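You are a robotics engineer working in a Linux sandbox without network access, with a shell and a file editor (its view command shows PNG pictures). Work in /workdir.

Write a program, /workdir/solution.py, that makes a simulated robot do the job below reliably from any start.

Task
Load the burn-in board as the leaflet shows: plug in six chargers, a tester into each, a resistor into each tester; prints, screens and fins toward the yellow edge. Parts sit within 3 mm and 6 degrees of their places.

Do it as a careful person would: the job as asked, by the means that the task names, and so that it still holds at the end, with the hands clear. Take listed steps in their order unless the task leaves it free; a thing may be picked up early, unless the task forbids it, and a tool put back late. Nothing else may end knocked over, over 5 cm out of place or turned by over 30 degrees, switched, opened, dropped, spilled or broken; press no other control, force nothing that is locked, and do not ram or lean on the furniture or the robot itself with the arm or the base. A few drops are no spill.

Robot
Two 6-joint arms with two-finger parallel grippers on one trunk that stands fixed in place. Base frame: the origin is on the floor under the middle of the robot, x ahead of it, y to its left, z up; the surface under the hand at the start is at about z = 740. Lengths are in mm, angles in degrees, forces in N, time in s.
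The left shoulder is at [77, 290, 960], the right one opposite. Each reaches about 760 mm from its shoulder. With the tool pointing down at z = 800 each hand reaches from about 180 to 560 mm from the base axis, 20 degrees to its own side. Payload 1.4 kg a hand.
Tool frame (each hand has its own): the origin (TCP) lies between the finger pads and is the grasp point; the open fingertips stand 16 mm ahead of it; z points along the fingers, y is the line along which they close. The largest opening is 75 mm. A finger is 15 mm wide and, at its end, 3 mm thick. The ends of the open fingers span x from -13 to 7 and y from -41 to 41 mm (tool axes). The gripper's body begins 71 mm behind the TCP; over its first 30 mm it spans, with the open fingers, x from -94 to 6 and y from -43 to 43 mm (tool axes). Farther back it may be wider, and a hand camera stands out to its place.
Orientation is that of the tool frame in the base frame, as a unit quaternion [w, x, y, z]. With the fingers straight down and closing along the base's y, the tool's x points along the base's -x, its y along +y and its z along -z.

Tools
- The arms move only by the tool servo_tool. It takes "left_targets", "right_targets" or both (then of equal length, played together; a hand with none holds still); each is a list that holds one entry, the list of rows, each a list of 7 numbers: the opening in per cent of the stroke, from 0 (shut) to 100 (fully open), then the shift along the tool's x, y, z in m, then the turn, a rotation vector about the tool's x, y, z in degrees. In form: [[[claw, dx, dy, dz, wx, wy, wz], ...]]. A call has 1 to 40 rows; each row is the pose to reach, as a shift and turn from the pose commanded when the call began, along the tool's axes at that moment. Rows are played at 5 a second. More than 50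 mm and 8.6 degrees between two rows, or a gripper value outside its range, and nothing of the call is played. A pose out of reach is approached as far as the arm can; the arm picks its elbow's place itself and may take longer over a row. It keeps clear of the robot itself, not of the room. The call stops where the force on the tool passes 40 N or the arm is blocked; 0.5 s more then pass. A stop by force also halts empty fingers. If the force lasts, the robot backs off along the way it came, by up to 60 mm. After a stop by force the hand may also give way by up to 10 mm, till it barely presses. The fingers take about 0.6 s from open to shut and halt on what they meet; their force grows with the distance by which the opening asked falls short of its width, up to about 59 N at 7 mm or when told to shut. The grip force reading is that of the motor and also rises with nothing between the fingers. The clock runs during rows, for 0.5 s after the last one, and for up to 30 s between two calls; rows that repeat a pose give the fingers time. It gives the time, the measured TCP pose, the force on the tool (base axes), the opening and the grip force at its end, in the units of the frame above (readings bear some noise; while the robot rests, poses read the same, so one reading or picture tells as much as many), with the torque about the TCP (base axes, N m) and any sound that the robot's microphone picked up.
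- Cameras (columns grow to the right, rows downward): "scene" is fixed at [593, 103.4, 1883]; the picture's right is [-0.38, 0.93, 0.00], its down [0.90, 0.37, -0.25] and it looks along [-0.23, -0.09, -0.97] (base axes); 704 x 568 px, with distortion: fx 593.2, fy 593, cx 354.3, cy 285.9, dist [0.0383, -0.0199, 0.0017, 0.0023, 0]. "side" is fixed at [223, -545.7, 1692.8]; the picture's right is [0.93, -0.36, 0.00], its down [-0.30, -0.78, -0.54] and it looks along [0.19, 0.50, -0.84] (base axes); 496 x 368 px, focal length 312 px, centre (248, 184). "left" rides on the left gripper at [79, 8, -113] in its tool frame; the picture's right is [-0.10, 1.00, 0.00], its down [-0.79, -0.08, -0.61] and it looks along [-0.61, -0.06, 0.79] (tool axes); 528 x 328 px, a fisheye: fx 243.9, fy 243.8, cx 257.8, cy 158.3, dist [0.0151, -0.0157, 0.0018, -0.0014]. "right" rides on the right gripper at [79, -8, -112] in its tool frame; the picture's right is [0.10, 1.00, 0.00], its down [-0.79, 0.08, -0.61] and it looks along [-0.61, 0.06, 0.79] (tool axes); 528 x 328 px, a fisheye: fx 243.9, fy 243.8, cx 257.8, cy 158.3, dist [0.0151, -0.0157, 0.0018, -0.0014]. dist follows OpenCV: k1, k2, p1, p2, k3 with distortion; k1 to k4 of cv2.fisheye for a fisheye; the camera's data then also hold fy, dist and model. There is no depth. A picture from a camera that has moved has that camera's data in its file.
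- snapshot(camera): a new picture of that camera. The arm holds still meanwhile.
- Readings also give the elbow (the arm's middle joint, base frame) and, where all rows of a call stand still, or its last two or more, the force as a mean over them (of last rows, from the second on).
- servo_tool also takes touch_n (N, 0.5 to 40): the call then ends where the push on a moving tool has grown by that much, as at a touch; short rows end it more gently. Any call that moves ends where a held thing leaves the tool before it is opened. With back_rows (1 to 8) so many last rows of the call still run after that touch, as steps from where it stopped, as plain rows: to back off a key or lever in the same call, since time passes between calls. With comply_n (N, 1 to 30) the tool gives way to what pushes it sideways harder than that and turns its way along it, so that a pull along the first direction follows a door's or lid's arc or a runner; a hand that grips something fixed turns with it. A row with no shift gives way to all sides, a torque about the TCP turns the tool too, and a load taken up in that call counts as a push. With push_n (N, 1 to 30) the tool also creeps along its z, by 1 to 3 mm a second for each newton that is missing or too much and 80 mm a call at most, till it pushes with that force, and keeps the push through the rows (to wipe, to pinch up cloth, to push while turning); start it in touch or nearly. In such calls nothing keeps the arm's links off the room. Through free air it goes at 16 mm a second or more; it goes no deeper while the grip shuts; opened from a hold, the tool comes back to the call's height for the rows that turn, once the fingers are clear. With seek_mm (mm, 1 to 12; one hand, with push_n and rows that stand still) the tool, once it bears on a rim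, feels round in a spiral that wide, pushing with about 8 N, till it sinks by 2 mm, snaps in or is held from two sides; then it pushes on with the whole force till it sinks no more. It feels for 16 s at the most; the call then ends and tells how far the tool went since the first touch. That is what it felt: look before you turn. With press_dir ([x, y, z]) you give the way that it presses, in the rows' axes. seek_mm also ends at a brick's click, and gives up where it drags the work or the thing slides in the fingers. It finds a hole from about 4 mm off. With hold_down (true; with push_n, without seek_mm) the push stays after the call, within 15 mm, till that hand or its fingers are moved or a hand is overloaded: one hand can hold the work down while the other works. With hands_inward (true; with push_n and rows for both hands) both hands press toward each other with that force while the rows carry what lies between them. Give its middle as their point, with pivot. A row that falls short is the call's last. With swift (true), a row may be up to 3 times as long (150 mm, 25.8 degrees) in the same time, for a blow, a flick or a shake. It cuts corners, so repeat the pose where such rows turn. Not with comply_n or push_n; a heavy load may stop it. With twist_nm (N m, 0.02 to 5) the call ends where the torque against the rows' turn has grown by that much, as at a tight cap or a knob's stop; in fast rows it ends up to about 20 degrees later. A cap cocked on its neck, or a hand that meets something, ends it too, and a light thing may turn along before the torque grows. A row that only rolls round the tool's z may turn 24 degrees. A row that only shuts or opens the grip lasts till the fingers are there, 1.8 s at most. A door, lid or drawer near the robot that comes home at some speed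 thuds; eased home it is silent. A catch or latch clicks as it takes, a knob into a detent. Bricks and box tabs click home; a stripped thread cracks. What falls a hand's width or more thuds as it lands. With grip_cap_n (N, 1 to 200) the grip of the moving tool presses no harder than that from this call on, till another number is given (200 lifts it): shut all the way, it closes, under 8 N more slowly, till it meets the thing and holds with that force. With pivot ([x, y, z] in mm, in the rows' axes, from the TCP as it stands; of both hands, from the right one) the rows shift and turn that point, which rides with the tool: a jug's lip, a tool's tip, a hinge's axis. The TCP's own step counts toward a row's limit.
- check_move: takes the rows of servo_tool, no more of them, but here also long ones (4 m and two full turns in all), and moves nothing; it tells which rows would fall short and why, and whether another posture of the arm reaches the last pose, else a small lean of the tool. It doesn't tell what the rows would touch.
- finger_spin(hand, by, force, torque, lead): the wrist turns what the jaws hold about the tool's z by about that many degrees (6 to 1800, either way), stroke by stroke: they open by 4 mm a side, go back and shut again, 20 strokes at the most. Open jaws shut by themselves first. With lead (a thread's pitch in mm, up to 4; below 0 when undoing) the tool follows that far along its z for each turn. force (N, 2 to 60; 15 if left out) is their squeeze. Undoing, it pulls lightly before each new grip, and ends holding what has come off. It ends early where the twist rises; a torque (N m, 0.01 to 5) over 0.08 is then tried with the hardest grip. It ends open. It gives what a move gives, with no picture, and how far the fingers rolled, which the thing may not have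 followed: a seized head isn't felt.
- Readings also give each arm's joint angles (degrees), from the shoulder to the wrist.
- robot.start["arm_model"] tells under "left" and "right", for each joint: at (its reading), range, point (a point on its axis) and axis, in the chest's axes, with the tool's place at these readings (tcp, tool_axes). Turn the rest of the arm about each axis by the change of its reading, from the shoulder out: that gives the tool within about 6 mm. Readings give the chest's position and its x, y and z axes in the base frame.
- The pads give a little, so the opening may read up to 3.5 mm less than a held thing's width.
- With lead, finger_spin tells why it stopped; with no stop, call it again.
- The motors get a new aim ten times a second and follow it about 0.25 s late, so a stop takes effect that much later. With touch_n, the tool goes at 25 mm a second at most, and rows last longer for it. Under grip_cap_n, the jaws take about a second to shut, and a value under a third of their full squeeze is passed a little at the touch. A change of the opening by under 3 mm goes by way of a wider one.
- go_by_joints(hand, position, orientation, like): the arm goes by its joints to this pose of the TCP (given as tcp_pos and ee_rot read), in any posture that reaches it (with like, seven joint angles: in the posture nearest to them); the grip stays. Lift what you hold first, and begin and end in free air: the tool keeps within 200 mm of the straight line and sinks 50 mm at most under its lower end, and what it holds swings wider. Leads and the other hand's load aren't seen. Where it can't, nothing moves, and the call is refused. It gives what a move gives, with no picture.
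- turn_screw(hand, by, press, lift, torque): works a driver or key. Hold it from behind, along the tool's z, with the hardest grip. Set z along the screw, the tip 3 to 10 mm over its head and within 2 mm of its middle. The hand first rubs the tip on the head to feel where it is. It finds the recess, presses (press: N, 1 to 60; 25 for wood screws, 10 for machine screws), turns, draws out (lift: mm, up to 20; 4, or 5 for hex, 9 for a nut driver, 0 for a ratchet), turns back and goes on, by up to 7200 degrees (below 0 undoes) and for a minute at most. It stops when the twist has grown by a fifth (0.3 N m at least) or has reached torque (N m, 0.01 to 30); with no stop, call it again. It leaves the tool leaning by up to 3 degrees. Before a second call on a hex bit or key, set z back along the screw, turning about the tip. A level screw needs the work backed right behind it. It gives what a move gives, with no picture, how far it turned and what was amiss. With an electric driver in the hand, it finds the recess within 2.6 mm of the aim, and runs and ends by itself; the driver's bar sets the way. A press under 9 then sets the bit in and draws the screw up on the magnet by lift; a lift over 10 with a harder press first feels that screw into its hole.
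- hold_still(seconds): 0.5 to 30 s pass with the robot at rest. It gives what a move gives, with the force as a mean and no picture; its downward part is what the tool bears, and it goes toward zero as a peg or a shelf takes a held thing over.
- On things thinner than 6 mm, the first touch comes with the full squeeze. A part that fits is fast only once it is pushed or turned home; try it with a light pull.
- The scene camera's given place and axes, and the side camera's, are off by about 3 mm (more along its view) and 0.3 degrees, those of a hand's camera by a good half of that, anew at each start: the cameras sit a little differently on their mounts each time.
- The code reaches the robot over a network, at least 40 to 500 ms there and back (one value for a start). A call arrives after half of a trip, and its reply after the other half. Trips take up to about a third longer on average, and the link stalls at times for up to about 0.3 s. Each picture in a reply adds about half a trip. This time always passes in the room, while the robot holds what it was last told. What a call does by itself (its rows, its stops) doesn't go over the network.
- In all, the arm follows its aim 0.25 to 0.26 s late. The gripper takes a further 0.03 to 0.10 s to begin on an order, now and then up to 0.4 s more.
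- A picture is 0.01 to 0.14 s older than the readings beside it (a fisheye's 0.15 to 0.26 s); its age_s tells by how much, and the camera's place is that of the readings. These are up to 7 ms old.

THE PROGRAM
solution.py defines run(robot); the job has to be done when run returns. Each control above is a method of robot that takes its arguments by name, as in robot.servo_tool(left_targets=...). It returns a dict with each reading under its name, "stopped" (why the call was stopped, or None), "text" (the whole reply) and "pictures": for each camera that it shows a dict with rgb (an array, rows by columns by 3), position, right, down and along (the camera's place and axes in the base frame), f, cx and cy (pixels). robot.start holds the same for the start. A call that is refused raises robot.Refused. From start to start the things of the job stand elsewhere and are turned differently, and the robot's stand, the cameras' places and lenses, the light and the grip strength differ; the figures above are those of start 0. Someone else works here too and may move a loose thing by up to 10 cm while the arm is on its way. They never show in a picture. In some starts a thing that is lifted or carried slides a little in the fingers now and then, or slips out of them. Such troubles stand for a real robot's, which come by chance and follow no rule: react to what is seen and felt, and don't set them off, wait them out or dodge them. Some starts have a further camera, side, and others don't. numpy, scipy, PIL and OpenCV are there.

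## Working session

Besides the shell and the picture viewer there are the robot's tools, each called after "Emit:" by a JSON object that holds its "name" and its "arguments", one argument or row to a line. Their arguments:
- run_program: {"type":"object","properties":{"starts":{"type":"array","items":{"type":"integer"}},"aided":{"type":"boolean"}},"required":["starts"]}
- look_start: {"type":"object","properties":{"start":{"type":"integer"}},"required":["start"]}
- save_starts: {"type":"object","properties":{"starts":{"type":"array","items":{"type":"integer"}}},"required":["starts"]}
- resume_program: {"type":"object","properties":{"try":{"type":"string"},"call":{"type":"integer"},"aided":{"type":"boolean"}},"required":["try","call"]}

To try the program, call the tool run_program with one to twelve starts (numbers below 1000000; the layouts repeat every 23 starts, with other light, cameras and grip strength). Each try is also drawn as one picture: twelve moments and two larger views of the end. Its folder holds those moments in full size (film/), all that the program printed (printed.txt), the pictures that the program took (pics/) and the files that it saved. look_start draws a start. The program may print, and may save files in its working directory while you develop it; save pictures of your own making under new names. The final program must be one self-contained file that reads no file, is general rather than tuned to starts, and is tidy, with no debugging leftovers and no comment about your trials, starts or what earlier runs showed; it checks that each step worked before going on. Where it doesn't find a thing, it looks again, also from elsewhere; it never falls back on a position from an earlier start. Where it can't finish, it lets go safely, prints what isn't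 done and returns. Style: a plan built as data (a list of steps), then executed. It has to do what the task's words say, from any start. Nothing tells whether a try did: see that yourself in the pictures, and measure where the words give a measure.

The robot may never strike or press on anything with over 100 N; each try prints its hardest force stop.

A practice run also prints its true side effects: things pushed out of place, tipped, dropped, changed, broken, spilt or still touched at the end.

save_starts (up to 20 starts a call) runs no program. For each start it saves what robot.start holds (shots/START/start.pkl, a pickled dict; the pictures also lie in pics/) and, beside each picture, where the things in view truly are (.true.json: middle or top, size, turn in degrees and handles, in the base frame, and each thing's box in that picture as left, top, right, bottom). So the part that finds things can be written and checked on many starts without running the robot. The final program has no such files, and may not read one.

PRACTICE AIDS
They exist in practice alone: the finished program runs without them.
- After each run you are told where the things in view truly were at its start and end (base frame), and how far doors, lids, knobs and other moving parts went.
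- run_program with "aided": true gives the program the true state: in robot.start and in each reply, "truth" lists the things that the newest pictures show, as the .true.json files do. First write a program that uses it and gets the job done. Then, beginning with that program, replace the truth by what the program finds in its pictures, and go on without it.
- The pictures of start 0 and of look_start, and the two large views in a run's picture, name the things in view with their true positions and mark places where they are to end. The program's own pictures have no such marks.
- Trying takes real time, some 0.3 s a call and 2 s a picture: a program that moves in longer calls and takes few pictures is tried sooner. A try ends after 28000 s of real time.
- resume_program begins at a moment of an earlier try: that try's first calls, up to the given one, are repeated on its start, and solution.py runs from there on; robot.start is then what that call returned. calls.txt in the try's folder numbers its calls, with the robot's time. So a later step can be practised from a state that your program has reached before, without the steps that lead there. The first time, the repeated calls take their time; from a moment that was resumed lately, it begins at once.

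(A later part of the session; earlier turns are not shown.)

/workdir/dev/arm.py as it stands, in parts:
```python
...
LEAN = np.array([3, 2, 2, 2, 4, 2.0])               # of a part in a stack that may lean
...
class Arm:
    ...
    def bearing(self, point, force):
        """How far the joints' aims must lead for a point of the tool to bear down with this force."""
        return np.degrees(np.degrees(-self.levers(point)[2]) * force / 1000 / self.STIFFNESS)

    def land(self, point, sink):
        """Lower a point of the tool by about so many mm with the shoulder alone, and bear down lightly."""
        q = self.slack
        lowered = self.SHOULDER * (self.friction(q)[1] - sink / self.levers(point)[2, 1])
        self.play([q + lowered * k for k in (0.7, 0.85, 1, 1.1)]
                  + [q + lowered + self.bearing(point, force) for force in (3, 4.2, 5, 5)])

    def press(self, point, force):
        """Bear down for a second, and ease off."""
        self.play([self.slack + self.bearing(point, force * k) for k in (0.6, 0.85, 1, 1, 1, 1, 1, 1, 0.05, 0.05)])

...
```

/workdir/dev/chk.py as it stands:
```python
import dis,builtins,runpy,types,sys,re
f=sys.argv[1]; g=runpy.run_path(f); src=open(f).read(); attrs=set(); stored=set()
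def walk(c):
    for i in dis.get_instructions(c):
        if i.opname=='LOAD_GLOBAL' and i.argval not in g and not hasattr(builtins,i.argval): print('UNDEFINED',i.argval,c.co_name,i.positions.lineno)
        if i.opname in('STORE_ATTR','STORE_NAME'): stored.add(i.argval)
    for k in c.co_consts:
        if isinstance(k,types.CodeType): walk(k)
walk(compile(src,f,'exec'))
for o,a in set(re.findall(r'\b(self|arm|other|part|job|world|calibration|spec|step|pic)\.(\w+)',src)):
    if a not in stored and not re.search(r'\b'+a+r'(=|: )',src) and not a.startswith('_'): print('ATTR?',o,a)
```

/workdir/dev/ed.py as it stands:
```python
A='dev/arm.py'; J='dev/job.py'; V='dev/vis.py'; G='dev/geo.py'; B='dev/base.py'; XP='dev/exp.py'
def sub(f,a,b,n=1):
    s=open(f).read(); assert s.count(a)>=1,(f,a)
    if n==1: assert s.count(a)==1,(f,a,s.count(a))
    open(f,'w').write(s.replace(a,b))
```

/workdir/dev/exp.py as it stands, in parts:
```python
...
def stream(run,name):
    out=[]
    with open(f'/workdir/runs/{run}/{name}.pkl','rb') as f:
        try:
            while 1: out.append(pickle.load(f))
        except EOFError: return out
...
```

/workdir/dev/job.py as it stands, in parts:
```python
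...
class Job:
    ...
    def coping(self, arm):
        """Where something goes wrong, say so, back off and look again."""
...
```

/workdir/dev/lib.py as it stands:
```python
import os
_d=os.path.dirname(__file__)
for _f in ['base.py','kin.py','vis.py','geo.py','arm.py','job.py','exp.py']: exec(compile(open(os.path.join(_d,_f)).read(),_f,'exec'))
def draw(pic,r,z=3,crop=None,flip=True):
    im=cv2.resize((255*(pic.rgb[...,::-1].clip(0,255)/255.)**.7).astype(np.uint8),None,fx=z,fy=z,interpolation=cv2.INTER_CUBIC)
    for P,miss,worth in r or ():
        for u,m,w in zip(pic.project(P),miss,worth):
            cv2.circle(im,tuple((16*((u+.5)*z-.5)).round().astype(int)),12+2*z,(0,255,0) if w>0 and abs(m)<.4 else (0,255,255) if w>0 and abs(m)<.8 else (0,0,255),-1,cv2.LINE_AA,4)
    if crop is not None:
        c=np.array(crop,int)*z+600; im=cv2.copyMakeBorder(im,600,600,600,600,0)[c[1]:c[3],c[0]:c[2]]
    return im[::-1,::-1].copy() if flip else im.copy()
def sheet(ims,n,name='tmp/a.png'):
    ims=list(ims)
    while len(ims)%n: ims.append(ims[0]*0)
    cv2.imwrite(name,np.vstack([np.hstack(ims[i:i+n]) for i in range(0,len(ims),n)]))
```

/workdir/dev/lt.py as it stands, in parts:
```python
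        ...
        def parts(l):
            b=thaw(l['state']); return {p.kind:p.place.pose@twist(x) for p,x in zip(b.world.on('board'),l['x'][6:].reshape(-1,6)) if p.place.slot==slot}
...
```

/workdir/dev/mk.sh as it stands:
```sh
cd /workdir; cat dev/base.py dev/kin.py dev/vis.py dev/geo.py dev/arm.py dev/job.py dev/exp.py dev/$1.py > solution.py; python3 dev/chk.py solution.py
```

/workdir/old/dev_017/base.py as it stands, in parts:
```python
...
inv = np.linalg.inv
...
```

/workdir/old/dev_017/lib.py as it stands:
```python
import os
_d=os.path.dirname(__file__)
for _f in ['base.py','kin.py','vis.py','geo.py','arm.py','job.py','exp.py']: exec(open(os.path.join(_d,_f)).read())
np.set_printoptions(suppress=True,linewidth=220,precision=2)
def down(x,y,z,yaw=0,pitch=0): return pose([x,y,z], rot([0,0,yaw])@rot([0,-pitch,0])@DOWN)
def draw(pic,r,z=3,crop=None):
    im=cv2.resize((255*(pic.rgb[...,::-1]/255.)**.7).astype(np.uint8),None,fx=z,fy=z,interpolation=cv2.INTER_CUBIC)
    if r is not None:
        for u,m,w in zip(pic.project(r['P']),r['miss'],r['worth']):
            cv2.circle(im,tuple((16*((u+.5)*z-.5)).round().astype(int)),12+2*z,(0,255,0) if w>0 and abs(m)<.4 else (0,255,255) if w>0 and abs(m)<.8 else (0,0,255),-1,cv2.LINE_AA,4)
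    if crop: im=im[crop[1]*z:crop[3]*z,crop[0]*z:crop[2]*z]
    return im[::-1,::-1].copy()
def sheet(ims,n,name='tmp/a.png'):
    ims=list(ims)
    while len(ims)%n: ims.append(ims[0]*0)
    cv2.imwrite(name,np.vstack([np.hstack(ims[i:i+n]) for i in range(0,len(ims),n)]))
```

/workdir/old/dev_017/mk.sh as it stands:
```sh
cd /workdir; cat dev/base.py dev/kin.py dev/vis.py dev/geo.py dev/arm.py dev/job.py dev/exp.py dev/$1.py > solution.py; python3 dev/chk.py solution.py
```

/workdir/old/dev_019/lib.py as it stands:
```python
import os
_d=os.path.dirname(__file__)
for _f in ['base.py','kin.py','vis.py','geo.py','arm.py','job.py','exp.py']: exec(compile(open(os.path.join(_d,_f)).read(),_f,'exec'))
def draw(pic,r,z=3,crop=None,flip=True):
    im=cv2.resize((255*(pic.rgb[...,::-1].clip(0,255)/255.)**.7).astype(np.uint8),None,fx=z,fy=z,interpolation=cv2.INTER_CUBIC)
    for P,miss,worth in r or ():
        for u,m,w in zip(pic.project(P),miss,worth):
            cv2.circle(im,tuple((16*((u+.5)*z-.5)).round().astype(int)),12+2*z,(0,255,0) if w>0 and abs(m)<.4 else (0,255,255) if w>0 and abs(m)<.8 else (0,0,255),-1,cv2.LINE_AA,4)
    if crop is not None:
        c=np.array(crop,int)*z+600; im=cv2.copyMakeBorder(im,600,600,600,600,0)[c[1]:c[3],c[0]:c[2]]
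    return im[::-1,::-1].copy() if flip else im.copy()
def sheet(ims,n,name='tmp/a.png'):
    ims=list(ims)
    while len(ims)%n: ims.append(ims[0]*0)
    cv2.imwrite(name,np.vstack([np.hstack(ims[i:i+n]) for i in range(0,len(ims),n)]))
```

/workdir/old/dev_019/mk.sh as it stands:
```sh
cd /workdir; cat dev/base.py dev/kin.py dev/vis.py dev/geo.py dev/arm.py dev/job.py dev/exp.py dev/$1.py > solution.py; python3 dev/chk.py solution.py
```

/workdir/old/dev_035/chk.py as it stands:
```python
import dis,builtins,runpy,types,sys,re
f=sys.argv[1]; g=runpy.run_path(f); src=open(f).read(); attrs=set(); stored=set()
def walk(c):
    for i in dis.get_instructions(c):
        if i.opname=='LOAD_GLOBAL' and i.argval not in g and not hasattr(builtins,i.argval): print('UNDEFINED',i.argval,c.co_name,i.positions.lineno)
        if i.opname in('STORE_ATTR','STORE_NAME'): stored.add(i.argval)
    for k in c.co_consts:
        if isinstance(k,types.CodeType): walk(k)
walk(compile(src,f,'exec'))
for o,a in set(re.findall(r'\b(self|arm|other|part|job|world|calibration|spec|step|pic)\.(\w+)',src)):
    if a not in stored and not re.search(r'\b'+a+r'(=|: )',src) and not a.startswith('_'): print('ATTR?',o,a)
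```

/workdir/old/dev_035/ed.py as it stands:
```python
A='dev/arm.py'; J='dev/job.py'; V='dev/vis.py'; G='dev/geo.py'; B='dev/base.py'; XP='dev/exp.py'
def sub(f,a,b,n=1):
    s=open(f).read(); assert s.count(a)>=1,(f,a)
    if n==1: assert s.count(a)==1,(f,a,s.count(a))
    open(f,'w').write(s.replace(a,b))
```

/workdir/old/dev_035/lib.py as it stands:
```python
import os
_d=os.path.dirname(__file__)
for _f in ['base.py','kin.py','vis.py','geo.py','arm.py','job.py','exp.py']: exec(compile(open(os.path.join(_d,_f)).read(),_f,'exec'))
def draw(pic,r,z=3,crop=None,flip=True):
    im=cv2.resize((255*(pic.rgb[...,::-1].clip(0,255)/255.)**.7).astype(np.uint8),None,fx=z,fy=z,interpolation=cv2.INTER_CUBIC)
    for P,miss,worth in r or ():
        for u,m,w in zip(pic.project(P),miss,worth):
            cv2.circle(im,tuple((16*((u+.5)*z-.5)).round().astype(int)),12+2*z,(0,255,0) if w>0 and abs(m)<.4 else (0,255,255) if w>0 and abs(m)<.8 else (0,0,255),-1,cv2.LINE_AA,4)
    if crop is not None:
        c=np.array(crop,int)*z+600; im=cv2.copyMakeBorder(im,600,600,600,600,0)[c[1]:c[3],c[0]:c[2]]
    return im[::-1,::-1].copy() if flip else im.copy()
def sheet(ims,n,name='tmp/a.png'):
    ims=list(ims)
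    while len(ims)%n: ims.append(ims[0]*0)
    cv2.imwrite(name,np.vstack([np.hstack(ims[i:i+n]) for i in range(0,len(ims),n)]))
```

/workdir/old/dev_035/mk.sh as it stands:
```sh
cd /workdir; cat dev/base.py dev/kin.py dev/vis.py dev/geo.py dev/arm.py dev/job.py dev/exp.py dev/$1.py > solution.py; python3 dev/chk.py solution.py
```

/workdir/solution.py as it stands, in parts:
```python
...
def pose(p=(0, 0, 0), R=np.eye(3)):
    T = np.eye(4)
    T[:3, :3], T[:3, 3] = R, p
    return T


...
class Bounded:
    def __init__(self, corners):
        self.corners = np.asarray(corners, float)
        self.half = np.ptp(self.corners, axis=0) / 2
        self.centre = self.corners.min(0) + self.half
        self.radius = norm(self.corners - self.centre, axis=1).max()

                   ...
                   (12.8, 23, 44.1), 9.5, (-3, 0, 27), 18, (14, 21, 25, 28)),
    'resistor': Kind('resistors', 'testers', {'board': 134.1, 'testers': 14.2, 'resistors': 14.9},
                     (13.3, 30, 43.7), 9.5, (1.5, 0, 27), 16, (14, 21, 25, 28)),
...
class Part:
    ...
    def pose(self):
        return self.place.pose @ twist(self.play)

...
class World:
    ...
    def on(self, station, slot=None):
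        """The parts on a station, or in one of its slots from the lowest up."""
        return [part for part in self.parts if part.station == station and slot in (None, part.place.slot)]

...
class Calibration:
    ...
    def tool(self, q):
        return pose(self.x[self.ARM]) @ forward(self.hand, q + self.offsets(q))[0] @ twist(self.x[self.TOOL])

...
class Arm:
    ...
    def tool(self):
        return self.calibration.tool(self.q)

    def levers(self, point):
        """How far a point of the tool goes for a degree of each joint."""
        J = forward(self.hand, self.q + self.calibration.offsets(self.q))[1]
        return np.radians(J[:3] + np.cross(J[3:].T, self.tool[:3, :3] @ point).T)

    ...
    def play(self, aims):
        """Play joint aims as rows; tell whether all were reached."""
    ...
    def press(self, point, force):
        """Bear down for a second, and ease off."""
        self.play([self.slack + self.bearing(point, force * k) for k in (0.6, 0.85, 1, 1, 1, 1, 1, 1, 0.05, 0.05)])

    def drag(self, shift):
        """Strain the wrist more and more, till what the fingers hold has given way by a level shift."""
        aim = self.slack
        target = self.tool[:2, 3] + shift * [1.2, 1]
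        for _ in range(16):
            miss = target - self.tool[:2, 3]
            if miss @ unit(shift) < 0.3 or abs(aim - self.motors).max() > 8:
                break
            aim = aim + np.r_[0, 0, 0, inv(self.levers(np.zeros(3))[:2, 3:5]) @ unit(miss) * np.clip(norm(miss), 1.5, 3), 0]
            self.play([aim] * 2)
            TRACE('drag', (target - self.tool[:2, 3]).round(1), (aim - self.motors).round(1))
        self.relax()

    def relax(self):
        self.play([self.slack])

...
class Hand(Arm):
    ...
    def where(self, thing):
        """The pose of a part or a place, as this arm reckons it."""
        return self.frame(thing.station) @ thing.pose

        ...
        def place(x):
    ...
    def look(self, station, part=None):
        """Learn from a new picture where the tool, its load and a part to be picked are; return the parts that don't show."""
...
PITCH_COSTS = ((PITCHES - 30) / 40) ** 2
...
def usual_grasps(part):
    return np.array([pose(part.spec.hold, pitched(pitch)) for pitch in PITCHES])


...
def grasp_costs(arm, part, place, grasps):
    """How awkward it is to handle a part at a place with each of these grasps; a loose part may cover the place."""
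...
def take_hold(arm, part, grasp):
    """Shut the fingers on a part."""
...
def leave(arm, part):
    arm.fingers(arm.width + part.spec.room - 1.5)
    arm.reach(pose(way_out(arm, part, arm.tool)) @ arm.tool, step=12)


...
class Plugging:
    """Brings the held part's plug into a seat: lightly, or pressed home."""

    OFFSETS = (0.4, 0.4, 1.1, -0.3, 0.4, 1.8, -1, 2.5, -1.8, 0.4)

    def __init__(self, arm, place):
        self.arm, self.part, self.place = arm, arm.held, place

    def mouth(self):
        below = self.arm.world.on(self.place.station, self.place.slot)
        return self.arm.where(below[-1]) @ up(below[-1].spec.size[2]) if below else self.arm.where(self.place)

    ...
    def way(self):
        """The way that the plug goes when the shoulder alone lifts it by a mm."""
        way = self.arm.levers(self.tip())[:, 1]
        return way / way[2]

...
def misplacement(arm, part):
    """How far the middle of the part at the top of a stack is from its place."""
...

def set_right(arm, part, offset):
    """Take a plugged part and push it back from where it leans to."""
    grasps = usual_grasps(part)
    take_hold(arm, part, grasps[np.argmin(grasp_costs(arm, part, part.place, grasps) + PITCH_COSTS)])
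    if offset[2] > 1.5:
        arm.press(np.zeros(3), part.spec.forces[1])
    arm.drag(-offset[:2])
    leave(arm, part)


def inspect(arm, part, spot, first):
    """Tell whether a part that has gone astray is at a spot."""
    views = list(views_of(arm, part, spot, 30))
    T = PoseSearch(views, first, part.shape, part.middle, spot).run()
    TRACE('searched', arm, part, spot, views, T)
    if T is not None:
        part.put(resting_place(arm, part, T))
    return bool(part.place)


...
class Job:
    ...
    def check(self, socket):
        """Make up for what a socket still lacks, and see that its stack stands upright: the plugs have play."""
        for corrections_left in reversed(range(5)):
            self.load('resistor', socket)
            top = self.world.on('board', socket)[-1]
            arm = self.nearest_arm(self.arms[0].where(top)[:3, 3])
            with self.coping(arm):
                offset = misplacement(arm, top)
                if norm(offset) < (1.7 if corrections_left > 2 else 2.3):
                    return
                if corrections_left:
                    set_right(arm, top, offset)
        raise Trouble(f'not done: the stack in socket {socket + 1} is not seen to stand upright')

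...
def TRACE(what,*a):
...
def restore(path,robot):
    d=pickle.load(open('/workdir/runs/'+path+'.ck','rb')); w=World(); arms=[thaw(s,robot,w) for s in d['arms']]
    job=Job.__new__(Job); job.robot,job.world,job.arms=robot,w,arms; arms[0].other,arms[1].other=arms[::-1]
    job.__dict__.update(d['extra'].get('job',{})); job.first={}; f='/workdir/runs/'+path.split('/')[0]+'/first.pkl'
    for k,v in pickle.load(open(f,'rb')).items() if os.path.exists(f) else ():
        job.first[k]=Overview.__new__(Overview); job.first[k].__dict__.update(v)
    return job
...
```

```bash
cd /workdir; export PYTHONPATH=$PYTHONPATH:dev; awk '/LEAN l 1/{p=1} /LEAN l 0/{p=0} p' runs/039_start229/printed.txt | grep "LEAN\|drag\|shut" | tr -s ' ' | sed 's/ sd.*TRUE//; s/ F .*//' | cut -c1-100; python3 - <<'E'
from lib import *
for n,name,kw,r in stream('039_start229','log'):
    t=r.get('truth')
    if t and name=='snapshot' and (n>935 or 690<n<725):
        t=t['things'] if isinstance(t,dict) else t
        s=' '.join('%s %s t%d y%d'%(x['name'][0],np.int_(x['centre']),x['tilt'],x['yaw']) for x in t if abs(x['centre'][1]-75)<20 and x['centre'][2]>830)
        if s!=globals().get('ls'): print(n,s)
        ls=s
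E
```

```text
#938 LEAN l 1 0.78/106 [ 1.9 2.3 0.7 -0.5 2.2 -1.5] [592.0, 77.0, 890.0] 3
#941 LEAN l 1 0.89/113 [ 2.7 1.4 -0.1 -0.4 2.6 -1.7] [592.0, 77.0, 890.0] 3
#950 shut [-0.9 1.2 0.3 0.4 -1. 0.4]
drag [-3.3 -1.1] [ 0.3 -0. 0.1 0.5 -0.7 0.1]
drag [-2.8 -0.7] [ 0.2 0.1 -0.2 1.3 -1.2 0.1]
drag [-2.5 -0.5] [ 0.3 -0. 0. 1.7 -1.8 0.1]
drag [-2.5 -0.2] [ 0.3 0. -0. 2.3 -2.2 0.2]
drag [-2.4 -0.2] [ 0.2 0.2 -0.4 3.2 -2.3 0.1]
drag [-2.5 -0.3] [ 0.1 0. -0. 3.4 -2.4 -0. ]
drag [-2.1 -0.7] [ 0. 0.1 -0.1 3.9 -2.6 0.1]
drag [-1.3 0.4] [ 0.1 0. 0.1 4. -3. 0.2]
drag [-1. -1.2] [-0. 0. 0.2 4.1 -2.6 -0. ]
drag [-1.3 -1.4] [-0.1 0.1 0.2 4.2 -2.7 0. ]
drag [-0.8 -0.4] [-0.1 0.1 0.2 4.4 -3.2 0. ]
drag [-0.5 -0.6] [-0.1 0.1 0.2 4.6 -3.5 0. ]
drag [-0.4 -0.9] [-0.2 0.2 0. 4.8 -3.7 0.1]
drag [-0.6 -0.8] [-0.2 0.1 0.3 4.5 -4. 0.1]
drag [-0.4 -0.8] [-0.3 0.3 -0.1 5. -4.1 -0. ]
drag [-0.4 -0.7] [-0.3 0.2 0.1 4.9 -4.5 0. ]
#972 LEAN l 1 0.78/105 [ 0.5 2.2 0.7 -1.6 3. -1.7] [591.0, 77.0, 890.0] 4
#975 LEAN l 1 0.89/114 [ 0.9 1.8 0.2 -1.7 3. -1.8] [591.0, 77.0, 890.0] 4
#983 shut [ 0.9 1.6 1.5 0.2 -0.5 0.4]
drag [-0.9 -1.5] [ 0.3 0. -0. 0.1 -0.7 0. ]
drag [-0.8 -0.9] [ 0.3 0.1 -0.2 0.4 -1.1 -0. ]
drag [-0.8 -0.7] [ 0.3 0.1 -0.2 0.5 -1.5 -0. ]
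drag [-0.8 -0.6] [ 0.2 0.1 -0.2 0.7 -1.6 -0.1]
drag [-0.9 -0.9] [ 0.1 0.1 -0.2 0.8 -1.8 0. ]
drag [-0.4 -0.5] [ 0.1 0.2 -0.5 1.2 -2.2 -0. ]
drag [-0.2 0.8] [ 0.2 0.2 -0.3 1.3 -2.6 -0.1]
#996 LEAN l 1 0.79/105 [ 0.2 3.3 1. -2.1 2.8 -1.4] [591.0, 78.0, 890.0] 4
#999 LEAN l 1 0.86/114 [ 1.1 2.5 0.2 -2.3 3. -1.6] [591.0, 78.0, 890.0] 4
#1008 shut [-0.3 -0.1 -5.2 0.1 -0.8 -0.5]
drag [-1.5 -2.1] [-0.3 -0. 0.1 0.1 -0.8 0. ]
drag [-1.3 -1.6] [-0.2 0. -0. 0.3 -1.6 0.1]
drag [-1. -1.1] [-0.2 -0.1 0.1 0.4 -2.2 0. ]
drag [-1. -0.9] [-0.2 -0. -0. 0.6 -2.6 0. ]
drag [-0.8 -0.8] [-0.2 0. -0. 0.8 -3. 0.1]
drag [-1. -0.3] [-0.3 -0.1 0.2 0.8 -3.2 -0. ]
drag [-0.9 -0.2] [-0.3 -0. 0. 1.2 -3.4 -0.1]
drag [-0.7 -0.2] [-0.3 -0.1 0.3 1.2 -3.7 -0.1]
drag [-0.8 -0.1] [-0.4 -0. 0.1 1.8 -3.8 -0.1]
drag [-0.9 -0.3] [-0.5 -0.1 0.2 2. -3.8 -0.1]
drag [-0.7 -0.1] [-0.5 0. 0. 2.5 -4. -0. ]
drag [-0.7 0. ] [-0.5 0. 0.1 2.7 -4.3 -0.1]
#1026 LEAN l 1 0.77/105 [ 0.6 2.4 0.9 -1.9 2.8 -1.6] [591.0, 77.0, 890.0] 4
#1029 LEAN l 1 0.86/116 [ 1.3 1.6 0.3 -2.4 2.8 -2. ] [591.0, 77.0, 890.0] 4
694 u [590  76 846] t1 y-90 l [595  74 904] t1 y-92
698 u [590  76 846] t1 y-90 l [594  75 904] t1 y-92
700 u [592  75 846] t3 y-90 l [595  75 898] t1 y-92
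705 u [591  75 846] t2 y-90 l [595  74 902] t1 y-92
708 u [591  75 846] t2 y-90 l [594  75 902] t1 y-92
710 u [592  75 846] t3 y-90 l [594  76 896] t2 y-92
713 u [591  75 846] t2 y-90 l [593  76 890] t2 y-92
716 u [591  76 846] t2 y-90 l [592  77 890] t3 y-92
972 u [590  76 846] t1 y-91 l [591  77 890] t4 y-92
996 u [590  76 846] t1 y-92 l [591  78 890] t4 y-92
1026 u [590  75 846] t1 y-92 l [591  77 890] t4 y-92
```

```bash
cd /workdir; export PYTHONPATH=$PYTHONPATH:dev; python3 - <<'E'
from ed import *
import re
s=open(A).read(); a=s.index("    def drag(self, shift):"); b=s.index("    def relax(self):"); open(A,'w').write(s[:a]+s[b:])
s=open(J).read(); a=s.index("def set_right("); b=s.index("def inspect(")
open(J,'w').write(s[:a]+'''def set_upright(arm, part, offset):
    """Take the top of a stack and strain the wrist more and more, till the plugs have given way."""
    grasps = usual_grasps(part)
    take_hold(arm, part, grasps[np.argmin(grasp_costs(arm, part, part.place, grasps) + PITCH_COSTS)])
    arm.look('board')
    ahead = arm.tool[0, 3] - offset[0] - 0.3 * np.tanh(offset[0])
    if offset[2] > 1.5:
        arm.press(np.zeros(3), part.spec.forces[1])
    aim = arm.slack
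    for _ in range(16):
        miss = [ahead, arm.where(part.place)[1, 3]] - arm.tool[:2, 3]
        if abs(miss).max() < 0.6 or abs(aim - arm.motors).max() > 8:
            break
        push = np.sign(miss) * abs(miss).clip(1.3, 3) * (abs(miss) > 0.5)
        aim = aim + np.r_[0, 0, 0, inv(arm.levers(np.zeros(3))[:2, 3:5]) @ push, 0]
        arm.play([aim] * 2)
        arm.look('board')
        TRACE('drag', miss.round(1), (aim - arm.motors).round(1))
    arm.relax()
    leave(arm, part)


'''+s[b:])
sub(J,"set_right(arm, top, offset)","set_upright(arm, top, offset)")
sub(J,"OFFSETS = (0.4, 0.4, 1.1, -0.3, 0.4, 1.8, -1, 2.5, -1.8, 0.4)","OFFSETS = (0.1, 0, -0.8, 0.8, 0, -1.5, 1.5, -2.3, 2.3, 0)")
sub(G,"'board': 134.1","'board': 133.5")
sub(J,"(1.7 if corrections_left > 2 else 2.3)","(1.8 if corrections_left > 2 else 2.3)")
E
cat > dev/final.py <<'E'
"""Build the clean solution.py (or the given file) from the parts."""
import re,sys,ast
out=sys.argv[1] if len(sys.argv)>1 else '/workdir/solution.py'
src=''.join(open(f'/workdir/dev/{n}.py').read() for n in 'base kin vis geo arm job'.split())
src=re.sub(r'(?m)^ *TRACE\(.*\n','',src); src=re.sub(r'\n{4,}','\n\n\n',src)
tree=ast.parse(src); open(out,'w').write(src)
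print('lines',src.count('\n'),'long',[(i+1,len(l)) for i,l in enumerate(src.split('\n')) if len(l)>130])
words=re.findall(r'\w+',re.sub(r'""".*?"""|#[^\n]*','',src,flags=re.S))
for n in ast.walk(tree):
    if isinstance(n,(ast.FunctionDef,ast.ClassDef)) and words.count(n.name)<2 and n.name!='__init__': print('UNUSED',n.name)
    if isinstance(n,ast.Name) and isinstance(n.ctx,ast.Store) and words.count(n.id)<2: print('UNUSED',n.id)
    if isinstance(n,ast.Attribute) and isinstance(n.ctx,ast.Store) and not any(isinstance(m,ast.Attribute) and m.attr==n.attr and isinstance(m.ctx,ast.Load) for m in ast.walk(tree)): print('UNREAD',n.attr)
    if isinstance(n,ast.FunctionDef):
        names=[m for m in ast.walk(n) if isinstance(m,ast.Name)]; read={m.id for m in names if isinstance(m.ctx,ast.Load)}
        for v in ({m.id for m in names}|{a.arg for a in n.args.args})-read-{'_','self'}: print('LOCAL',n.name,v)
E
python3 dev/final.py tmp/final.py; python3 dev/chk.py tmp/final.py; grep CHECKP runs/039_start229/printed.txt | tail -2
cat > dev/x6.py <<'E'
def main(robot):
    job=restore('039_start229/s934',robot)
    for p in job.world.on('board'):
        if p.kind=='resistor': p.place.pose[2,3]=133.5
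    job.check(1)
    arm=job.arms[0]; part=job.world.on('board',1)[-1]
    set_upright(arm,part,misplacement(arm,part)); misplacement(arm,part)
E
sh dev/mk.sh x6
```

```text
lines 1805 long []
CHECKPOINT s935
CHECKPOINT s1029
```

```bash
cd /workdir; sed -i 's/s934/s935/' dev/x6.py; sh dev/mk.sh x6
```

```text
(no output)
```

Emit:
{"name": "resume_program", "arguments": {
  "try": "039_start229",
  "call": 935,
  "aided": true
}}

```text
start 229: the program crashed; ended at 1861 s after 191 calls; force stops 1, the hardest at 40 N; side effects: none; picture: runs/040_start229/film.png
truly, at the start (base frame, mm): new charger middle [415.0, 371.0, 780.0], turned -125.0 degrees; usb tester middle [479.0, 74.0, 771.0], turned -93.0 degrees; load resistor middle [620.0, -299.0, 771.0], turned -125.0 degrees; new charger middle [375.0, 315.0, 780.0], turned -125.0 degrees; usb tester middle [477.0, 24.0, 771.0], turned -93.0 degrees; load resistor middle [588.0, -344.0, 771.0], turned -125.0 degrees; new charger middle [336.0, 260.0, 780.0], turned -125.0 degrees; usb tester middle [474.0, -26.0, 771.0], turned -93.0 degrees; load resistor middle [557.0, -389.0, 771.0], turned -125.0 degrees; new charger middle [465.0, 335.0, 780.0], turned -125.0 degrees; usb tester middle [472.0, -76.0, 771.0], turned -93.0 degrees; load resistor middle [667.0, -333.0, 771.0], turned -125.0 degrees; new charger middle [426.0, 279.0, 780.0], turned -125.0 degrees; usb tester middle [469.0, -126.0, 771.0], turned -93.0 degrees; load resistor middle [636.0, -378.0, 771.0], turned -125.0 degrees; new charger middle [386.0, 224.0, 780.0], turned -125.0 degrees
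truly, at the end (base frame, mm): new charger middle [590.0, -205.0, 793.0], turned -90.0 degrees; usb tester middle [590.0, 145.0, 845.0], turned -90.0 degrees; load resistor middle [590.0, 5.0, 890.0], turned -89.0 degrees; new charger middle [590.0, -135.0, 793.0], turned -90.0 degrees; usb tester middle [589.0, 73.0, 846.0], turned -92.0 degrees; load resistor middle [591.0, 78.0, 893.0], turned -91.0 degrees; new charger middle [590.0, -65.0, 793.0], turned -90.0 degrees; usb tester middle [590.0, 5.0, 845.0], turned -89.0 degrees; load resistor middle [590.0, 145.0, 890.0], turned -90.0 degrees; new charger middle [590.0, 75.0, 793.0], turned -90.0 degrees; usb tester middle [590.0, -65.0, 845.0], turned -90.0 degrees; load resistor middle [590.0, -205.0, 889.0], turned -90.0 degrees; new charger middle [590.0, 5.0, 793.0], turned -90.0 degrees; usb tester middle [590.0, -135.0, 846.0], turned -90.0 degrees; load resistor middle [590.0, -135.0, 890.0], turned -90.0 degrees; new charger middle [590.0, 145.0, 793.0], turned -90.0 degrees
                                                                                                                                                                                                                                                                                                                                                                                                                                                                                                                                                                                                                                                                                                                                                                                                                                                                                                                                                                                                                                                                                                                                                                                                                                                                                                                                                                                            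                                                                                                                                                                                                                                                                                                                                                                                                                                                                                                                        
Traceback (most recent call last):
  File "solution.py", line 1968, in run
    try: main(Spy(robot)); print('ALL DONE')
         ~~~~^^^^^^^^^^^^
  File "solution.py", line 1975, in main
    job.check(1)
    ~~~~~~~~~^^^
  File "solution.py", line 1810, in check
    raise Trouble(f'not done: the stack in socket {socket + 1} is not seen to stand upright')
<run_path>.Trouble: not done: the stack in socket 2 is not seen to stand upright
```

```bash
cd /workdir; cat runs/040*/printed.txt | grep "LEAN\|drag\|shut\|TROUB\|Error" | tr -s ' ' | sed 's/ sd.*TRUE//; s/ F .*//' | cut -c1-90 | head -70
```

```text
#3 LEAN l 1 0.79/105 [ 2. 2.2 0.9 -0.9 2.3 -1.5] [592.0, 77.0, 890.0] 3
#6 LEAN l 1 0.91/111 [ 2.6 1.5 0.3 -0.6 2.6 -1.6] [592.0, 77.0, 890.0] 3
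#13 shut [-0.5 0.2 1.5 0.2 -0.7 -0.3]
drag [-2.9 -1.3] [ 0.3 -0. 0. 0.6 -0.8 0. ]
drag [-3. -1.3] [ 0.2 0. -0. 1.2 -1.4 0. ]
drag [-3. -1.3] [ 0.2 0. -0. 1.8 -1.9 0. ]
drag [-3.1 -1.2] [ 0.2 -0. 0.1 2.4 -2.5 0. ]
drag [-3.1 -1.3] [ 0.1 0.1 -0.1 3. -2.9 -0. ]
drag [-3.1 -1.6] [ 0. 0. 0.1 3.3 -3.3 -0. ]
drag [-3. -1.9] [-0.2 0. 0.1 3.8 -3.4 -0. ]
drag [-3.2 -2.4] [-0.2 0.1 0.1 4.2 -4.4 0. ]
drag [-2.9 -2.4] [-0.4 0.1 0. 4.6 -4.8 -0.3]
drag [-2.6 -2.5] [-0.6 0.2 0.1 4.9 -5.3 -0.3]
drag [-2.5 -2.5] [-0.8 0.2 0.1 5.2 -5.6 -0.4]
drag [-2.3 -2.4] [-1. 0.3 0.1 5.2 -5.7 -0.4]
drag [-1.1 -2.2] [-1. 0.3 0.2 5.3 -6.3 -0.4]
drag [-0.9 -1.7] [-1.1 0.2 0.2 5.3 -6.5 -0.4]
drag [-0.9 -1.9] [-1.2 0.2 0.3 5.4 -7. -0.5]
drag [-0.7 -1.9] [-1.3 0.2 0.3 5.4 -7.3 -0.6]
#52 LEAN l 1 0.84/105 [ 0.2 1.5 1.9 -4.2 3.3 -2. ] [590.0, 76.0, 891.0] 6
#55 LEAN l 1 0.87/143 [ 0.6 1.1 1.5 -4.5 3.2 -2.1] [590.0, 76.0, 891.0] 6
#63 shut [-0.4 0.5 -0.8 0.3 -0.5 0.2]
drag [-3.5 -2.8] [ 0.3 0.1 -0. 0.4 -1.3 0.1]
drag [-3.5 -2.6] [ 0.3 -0.1 0.2 0.8 -2.4 0.1]
drag [-3.6 -2.6] [ 0.1 0. 0.1 1.3 -2.8 0.1]
drag [-3.6 -2.9] [ 0.1 -0. 0.1 1.7 -3.5 0.1]
drag [-3.7 -3. ] [-0.2 -0. 0.2 2.1 -3.6 0. ]
drag [-4. -3.4] [-0.3 0.1 0. 2.6 -4.4 -0.1]
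drag [-3.8 -3.4] [-0.5 0.1 0.2 2.8 -5. -0.2]
drag [-3.4 -3.4] [-0.7 0.1 0. 3.2 -5.5 -0.4]
drag [-3.2 -3.5] [-0.9 0.1 0.1 3.5 -6.1 -0.6]
drag [-3. -3.5] [-1.1 0. 0.3 3.8 -6.4 -0.6]
drag [-2.9 -3.4] [-1.3 0. 0.3 4.1 -7. -0.7]
drag [-2.6 -3.4] [-1.5 0.1 0.2 4.3 -7.3 -0.9]
drag [-2.1 -3.3] [-1.6 0.1 0.3 4.5 -8. -0.9]
#97 LEAN l 1 0.84/106 [ 1.3 1.9 2.5 -8.6 4.3 -1.6] [591.0, 77.0, 892.0] 10
#100 LEAN l 1 0.82/121 [ 1.7 1.5 2.2 -9. 4.2 -2.1] [591.0, 77.0, 892.0] 10
#110 shut [ 0.9 -0.5 -4.4 0.2 -1.4 0.4]
drag [-4.6 -3.1] [-0.3 -0.1 0.2 0.2 -1.2 0. ]
drag [-4.9 -3.4] [-0.3 -0.1 0.2 0.7 -2.5 0. ]
drag [-4.9 -3.4] [-0.3 -0.1 0.2 1.1 -3.7 0. ]
drag [-4.8 -3.3] [-0.4 0. 0. 1.6 -4.4 -0.3]
drag [-4.4 -3.1] [-0.6 -0. 0.2 1.9 -4.7 -0.5]
drag [-4.2 -3.2] [-0.8 -0. 0.1 2.2 -5.4 -0.5]
drag [-3.9 -3.1] [-1. 0. 0.1 2.6 -5.9 -0.6]
drag [-3.6 -3.2] [-1.1 0.1 0. 3. -6.5 -0.7]
drag [-3.4 -3.1] [-1.3 -0. 0.2 3.3 -6.9 -1. ]
drag [-3.1 -2.7] [-1.6 0.1 0.1 3.6 -7.2 -1. ]
drag [-2.7 -2.8] [-1.6 0.1 0.2 3.8 -7.9 -1.1]
drag [-2.2 -2.4] [-1.7 0.1 0.1 4.1 -8.3 -1.2]
#142 LEAN l 1 0.84/106 [ 1.4 1.8 3.1 -11.3 4.5 -1.7] [591.0, 77.0, 893.0] 13
#145 LEAN l 1 0.80/123 [ 1.5 1.7 2.9 -11.8 4.4 -1.7] [591.0, 77.0, 893.0] 13
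#155 shut [-0.7 0.1 -4.2 0.7 -1.3 -0.2]
drag [-4.7 -3.8] [-0.3 0. 0. 0.4 -1.3 0.1]
drag [-4.8 -4.2] [-0.3 -0. 0.1 0.8 -2.6 0. ]
drag [-4.7 -4.2] [-0.3 -0. 0.1 1.1 -3.6 -0.2]
drag [-4.5 -4. ] [-0.4 0.1 -0.1 1.6 -4.3 -0.4]
drag [-4.1 -4. ] [-0.6 0. 0. 1.9 -4.8 -0.5]
drag [-3.8 -3.9] [-0.7 0. -0. 2.2 -5.5 -0.5]
drag [-3.4 -4. ] [-1. 0.1 -0. 2.5 -5.8 -0.7]
drag [-3.1 -4.1] [-1.2 0.1 -0.1 2.9 -6.3 -0.8]
drag [-2.6 -3.7] [-1.3 0.1 -0. 3.1 -6.8 -1. ]
drag [-2.2 -3.6] [-1.4 0.1 0. 3.2 -7.5 -1. ]
drag [-1.9 -3.5] [-1.6 0.1 0.1 3.2 -7.9 -1. ]
drag [-1.7 -3.3] [-1.8 0.1 0.1 3.3 -8.3 -1.2]
#188 LEAN l 1 0.85/105 [ 1.4 2.3 3.5 -14.4 5. -0.9] [591.0, 78.0, 893.0] 17
#191 LEAN l 1 0.79/126 [ 1.1 2.5 3.7 -15.3 4.3 -0.3] [591.0, 78.0, 893.0] 17
```

```bash
cd /workdir; export PYTHONPATH=$PYTHONPATH:dev; python3 - <<'E'
from ed import *
sub(A,'''for a point of the tool to bear down with this force."""
        return np.degrees(np.degrees(-self.levers(point)[2]) * force / 1000 / self.STIFFNESS)''','''for a point of the tool to push with this force."""
        return np.degrees(force @ np.degrees(self.levers(point)) / 1000 / self.STIFFNESS)''')
sub(A,"self.bearing(point, force) for force in (3,","self.bearing(point, -force * Z) for force in (3,")
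sub(A,"self.bearing(point, force * k) for k","self.bearing(point, -force * k * Z) for k")
s=open(J).read(); a=s.index("def set_upright("); b=s.index("def inspect(")
open(J,'w').write(s[:a]+'''def set_upright(arm, part, offset):
    """Take the top of a stack and push it toward its place, harder and harder, till the plugs have given way."""
    grasps, tcp, force = usual_grasps(part), np.zeros(3), np.zeros(3)
    take_hold(arm, part, grasps[np.argmin(grasp_costs(arm, part, part.place, grasps) + PITCH_COSTS)])
    arm.look('board')
    ahead = arm.tool[0, 3] - offset[0] - 0.3 * np.tanh(offset[0])
    if offset[2] > 1.8:
        arm.press(tcp, part.spec.forces[1])
    slack = arm.slack
    for _ in range(16):
        miss = [ahead, arm.where(part.place)[1, 3]] - arm.tool[:2, 3]
        if abs(miss).max() < 0.6 or (abs(force) > [15, 7, 1]).any():
            break
        force[:2] += np.sign(miss) * (abs(miss) > 0.5) * [1.2, 0.6]
        arm.play([slack + arm.bearing(tcp, force)] * 2)
        arm.look('board')
        TRACE('drag', miss.round(1), force[:2], np.degrees(arm.tool[2, 1]).round(1))
    arm.relax()
    leave(arm, part)


'''+s[b:])
E
cat > dev/x6.py <<'E'
def main(robot):
    job=restore('039_start229/s935',robot)
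    for p in job.world.on('board'):
        if p.kind=='resistor': p.place.pose[2,3]=133.5
    with job.coping(job.arms[0]): job.check(1)
    for slot,off in ((2,(4,2.5)),(3,(-4,2.5)),(0,(3,-2.5)),(4,(0,-3))):
        arm=job.arms[slot>2]; part=job.world.on('board',slot)[-1]; print('X',slot,off)
        with job.coping(arm):
            where=arm.where; arm.where=lambda t:pose([0,off[1]*(t is part.place),0])@where(t)
            try: set_upright(arm,part,np.r_[-off[0],0,0.])
            finally: del arm.where
            job.check(slot)
freeze0=freeze
def freeze(a):
    w=a.__dict__.pop('where',None); s=freeze0(a)
    if w: a.where=w
    return s
E
sh dev/mk.sh x6; cat > dev/dr.sh <<'E'
grep -h "^X\|Error\|LEAN\|TROUB\|^drag" /workdir/runs/$1*/printed.txt | tr -s ' ' | sed 's/ sd.*TRUE//' | awk '/^drag/{if(!n)f=$0; n++; d=$0; next} {if(n) print n, f, d; n=0; if(/LEAN/ && (++k%2)) next; print}' | cut -c1-130
E
```

```text
(no output)
```

Emit:
{"name": "resume_program", "arguments": {
  "try": "039_start229",
  "call": 935,
  "aided": true
}}

```text
start 229: the program ran to its end; ended at 2317 s after 514 calls; force stops 0; side effects: none; picture: runs/041_start229/film.png
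truly, at the start (base frame, mm): new charger middle [415.0, 371.0, 780.0], turned -125.0 degrees; usb tester middle [479.0, 74.0, 771.0], turned -93.0 degrees; load resistor middle [620.0, -299.0, 771.0], turned -125.0 degrees; new charger middle [375.0, 315.0, 780.0], turned -125.0 degrees; usb tester middle [477.0, 24.0, 771.0], turned -93.0 degrees; load resistor middle [588.0, -344.0, 771.0], turned -125.0 degrees; new charger middle [336.0, 260.0, 780.0], turned -125.0 degrees; usb tester middle [474.0, -26.0, 771.0], turned -93.0 degrees; load resistor middle [557.0, -389.0, 771.0], turned -125.0 degrees; new charger middle [465.0, 335.0, 780.0], turned -125.0 degrees; usb tester middle [472.0, -76.0, 771.0], turned -93.0 degrees; load resistor middle [667.0, -333.0, 771.0], turned -125.0 degrees; new charger middle [426.0, 279.0, 780.0], turned -125.0 degrees; usb tester middle [469.0, -126.0, 771.0], turned -93.0 degrees; load resistor middle [636.0, -378.0, 771.0], turned -125.0 degrees; new charger middle [386.0, 224.0, 780.0], turned -125.0 degrees
truly, at the end (base frame, mm): new charger middle [590.0, -205.0, 793.0], turned -90.0 degrees; usb tester middle [589.0, 145.0, 846.0], turned -90.0 degrees; load resistor middle [590.0, 3.0, 891.0], turned -90.0 degrees; new charger middle [590.0, -135.0, 793.0], turned -90.0 degrees; usb tester middle [589.0, 75.0, 846.0], turned -91.0 degrees; load resistor middle [589.0, 75.0, 890.0], turned -92.0 degrees; new charger middle [590.0, -65.0, 793.0], turned -90.0 degrees; usb tester middle [591.0, 4.0, 846.0], turned -90.0 degrees; load resistor middle [588.0, 144.0, 891.0], turned -90.0 degrees; new charger middle [590.0, 75.0, 793.0], turned -90.0 degrees; usb tester middle [589.0, -65.0, 846.0], turned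 -90.0 degrees; load resistor middle [590.0, -205.0, 889.0], turned -90.0 degrees; new charger middle [590.0, 5.0, 793.0], turned -90.0 degrees; usb tester middle [589.0, -135.0, 846.0], turned -90.0 degrees; load resistor middle [588.0, -136.0, 890.0], turned -90.0 degrees; new charger middle [590.0, 145.0, 793.0], turned -90.0 degrees
```

```bash
cd /workdir; sh dev/dr.sh 041
```

```text
#6 LEAN l 1 0.88/113 [ 2.7 1.5 0.3 -0.7 2.6 -1.7] [592.0, 77.0, 890.0] 3
11 drag [-3. -1.4] [-1.2 -0.6] -0.6 drag [-0.2 0.7] [-12. -1.8] 0.1
#46 LEAN l 1 0.88/113 [-0.9 -0.2 0.6 0.5 1.8 -1.9] [589.0, 75.0, 890.0] 2
X 2 (4, 2.5)
7 drag [4.3 2.4] [1.2 0.6] 0.5 drag [1.2 0.6] [8.4 4.2] -0.6
#79 LEAN l 2 0.77/131 [ 4.3 2.2 0.8 -1.5 0.2 -0. ] [594.0, 7.0, 891.0] 1
16 drag [-4.5 -2. ] [-1.2 -0.6] -1.0 drag [ 2. -0.1] [-6. 4.2] 0.3
#131 LEAN l 2 0.80/131 [-2.6 0.5 0.4 -0.4 -0.3 -0.9] [587.0, 5.0, 890.0] 0
16 drag [2.9 0.9] [1.2 0.6] -0.3 drag [-0.2 1.7] [ 4.8 -1.8] -0.7
#184 LEAN l 2 0.80/131 [ 0.6 -1.9 0.9 -0.3 -0.9 -1.2] [590.0, 3.0, 891.0] 1
X 3 (-4, 2.5)
16 drag [-4.3 2.3] [-1.2 0.6] 0.1 drag [ 0.8 -0.7] [-9.6 -0. ] -1.7
#239 LEAN r 3 0.76/105 [-2.3 1.9 0.8 -1.1 -0.1 0.5] [590.0, 3.0, 891.0] 1
16 drag [ 2.6 -1.3] [ 1.2 -0.6] -1.1 drag [-0.6 -1.2] [2.4 1.2] -0.8
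#291 LEAN r 3 0.74/105 [ 0.8 1.5 1.2 -0.4 -0.8 -0.2] [590.0, 3.0, 891.0] 1
8 drag [-0.9 -1.8] [-1.2 -0.6] -0.7 drag [ 0.3 -0.9] [-4.8 -4.8] -1.2
#329 LEAN r 3 0.77/104 [-0.8 -0.8 1.1 -1.1 -0.9 -0.3] [590.0, 3.0, 891.0] 1
X 0 (3, -2.5)
12 drag [ 3.3 -2.8] [ 1.2 -0.6] -0.0 drag [-0. -0.9] [12. -7.2] -0.9
#372 LEAN l 0 0.93/122 [ 4.3 -3.4 1.6 0. -0.5 0. ] [594.0, 141.0, 892.0] 0
16 drag [-4.6 4. ] [-1.2 0.6] 0.1 drag [1.3 0.6] [-4.8 2.4] 0.6
#422 LEAN l 0 0.81/137 [-0.8 -0.4 1. 0.8 1.2 0.2] [588.0, 144.0, 891.0] 2
X 4 (0, -3)
9 drag [ 0. -3.1] [ 0. -0.6] -0.2 drag [-0.5 -1.1] [ 0. -5.4] -0.2
#463 LEAN r 4 0.78/106 [ 2. -1.5 0.4 -0.1 0.2 -0.7] [591.0, -137.0, 890.0] 1
16 drag [-2.3 1.3] [-1.2 0.6] -0.3 drag [0.6 0.2] [-1.2 -1.8] -0.5
#514 LEAN r 4 0.75/106 [-1. -0.3 0.2 0.1 0.4 -0.7] [588.0, -136.0, 890.0] 1
```

```bash
cd /workdir && ls dev && wc -l dev/*.py | tail -50 && grep -n "def \|^class " dev/job.py
```

```text
an.sh
ar.py
arm.py
ba.py
base.py
bo.py
c.py
c2.py
c3.py
cases.py
chk.py
cl.py
d1.py
d2.py
d3.py
d4.py
dr.sh
e1.py
e2.py
e3.py
e4.py
e5.py
e6.py
e7.py
e8.py
e9.py
ed.py
ev.sh
exp.py
ez.sh
f1.py
f10.py
f2.py
f3.py
f4.py
f5.py
f6.py
f7.py
f8.py
f9.py
final.py
full.py
g1.py
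g2.py
g3.py
g4.py
g5.py
geo.py
hp.py
job.py
k1.py
k2.py
k3.py
kin.py
kx.py
ky.py
lag.py
lc.py
le.py
lib.py
lm.py
ls.py
lt.py
m.py
m2.py
mi.py
mk.sh
of.py
p1.py
pl.py
plot.py
pr.py
r1.py
rw.py
s1.py
s2.py
sb.py
sb0.py
sl.py
smoke.py
st.sh
stat.py
su.py
t1.py
t2.py
t3.py
v.py
vis.py
w1.py
w2.py
w2.sh
w3.py
w4.py
w5.py
w6.py
w7.py
w8.py
wb.py
x1.py
x2.py
x3.py
x4.py
x5.py
x6.py
     9 dev/k3.py
    40 dev/kin.py
    13 dev/kx.py
    36 dev/ky.py
    19 dev/lag.py
    10 dev/lc.py
    22 dev/le.py
    15 dev/lib.py
    23 dev/lm.py
    22 dev/ls.py
    17 dev/lt.py
    16 dev/m.py
    14 dev/m2.py
     4 dev/mi.py
    11 dev/of.py
    36 dev/p1.py
    10 dev/pl.py
     9 dev/plot.py
    20 dev/pr.py
    10 dev/r1.py
    15 dev/rw.py
    16 dev/s1.py
    21 dev/s2.py
    51 dev/sb.py
    24 dev/sb0.py
    29 dev/sl.py
     6 dev/smoke.py
    20 dev/stat.py
    19 dev/su.py
     8 dev/t1.py
    25 dev/t2.py
    13 dev/t3.py
    15 dev/v.py
   497 dev/vis.py
     8 dev/w1.py
    21 dev/w2.py
     9 dev/w3.py
    10 dev/w4.py
    10 dev/w5.py
    17 dev/w6.py
    12 dev/w7.py
    11 dev/w8.py
    11 dev/wb.py
    13 dev/x1.py
    11 dev/x2.py
    18 dev/x3.py
     5 dev/x4.py
     3 dev/x5.py
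    17 dev/x6.py
  3471 total
10:class Carry:
20:def easiest(carries):
24:def pitched(pitch, turn=0):
29:def usual_grasps(part):
33:def opening_for(part, grasp):
37:def awkwardness(arm, tools, openings, obstacles):
45:def grasp_costs(arm, part, place, grasps):
57:def route(arms, parts, goal):
62:    def leg(arm, part, source, place):
75:def clear_spot(obstacles, liked):
80:def places_on_mat(arm, part):
87:def resting_place(arm, part, T):
100:def regrasp(arms, part):
120:def gate(arm, T, margin=30):
141:def vantage(arm, spot, turn, back):
156:def fly(arm, goal):
161:def park(arm, aside=450):
170:def travel(arm, goal):
175:def back_off(arm):
182:def approach(arm, station, goal, opening=0, part=None, limit=np.inf):
196:def way_out(arm, part, tool):
203:def take_hold(arm, part, grasp):
207:    def goal():
210:    def above():
232:def leave(arm, part):
237:def pick(arm, part, grasp):
245:def release(arm, place):
256:def lay(arm, place, limit):
260:    def goal():
263:    def miss():
275:def set_aside(arm):
286:class Plugging:
291:    def __init__(self, arm, place):
294:    def mouth(self):
298:    def tip(self):
301:    def way(self):
306:    def hover(self):
309:    def miss(self):
312:    def aim(self, offset):
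330:    def enter(self):
350:    def let_go(self):
358:    def run(self, limit):
370:def put(arm, place, limit=np.inf):
378:def views_of(arm, part, spot, back):
388:def misplacement(arm, part):
404:def set_upright(arm, part, offset):
425:def inspect(arm, part, spot, first):
437:class Job:
438:    def __init__(self, robot):
445:    def nearest_arm(self, spot):
448:    def picture(self, camera):
451:    def pictures(self):
458:    def survey(self, *stations):
474:    def search(self, part):
488:    def look_again(self, lost, arm):
499:    def coping(self, arm):
511:    def prepare(self):
518:    def calibrate(self, hand, kind, sockets):
532:    def next_carry(self, kind, socket):
549:    def carry_out(self, carry):
568:    def load(self, kind, socket):
580:    def check(self, socket):
594:    def finish(self):
614:def run(robot):
```

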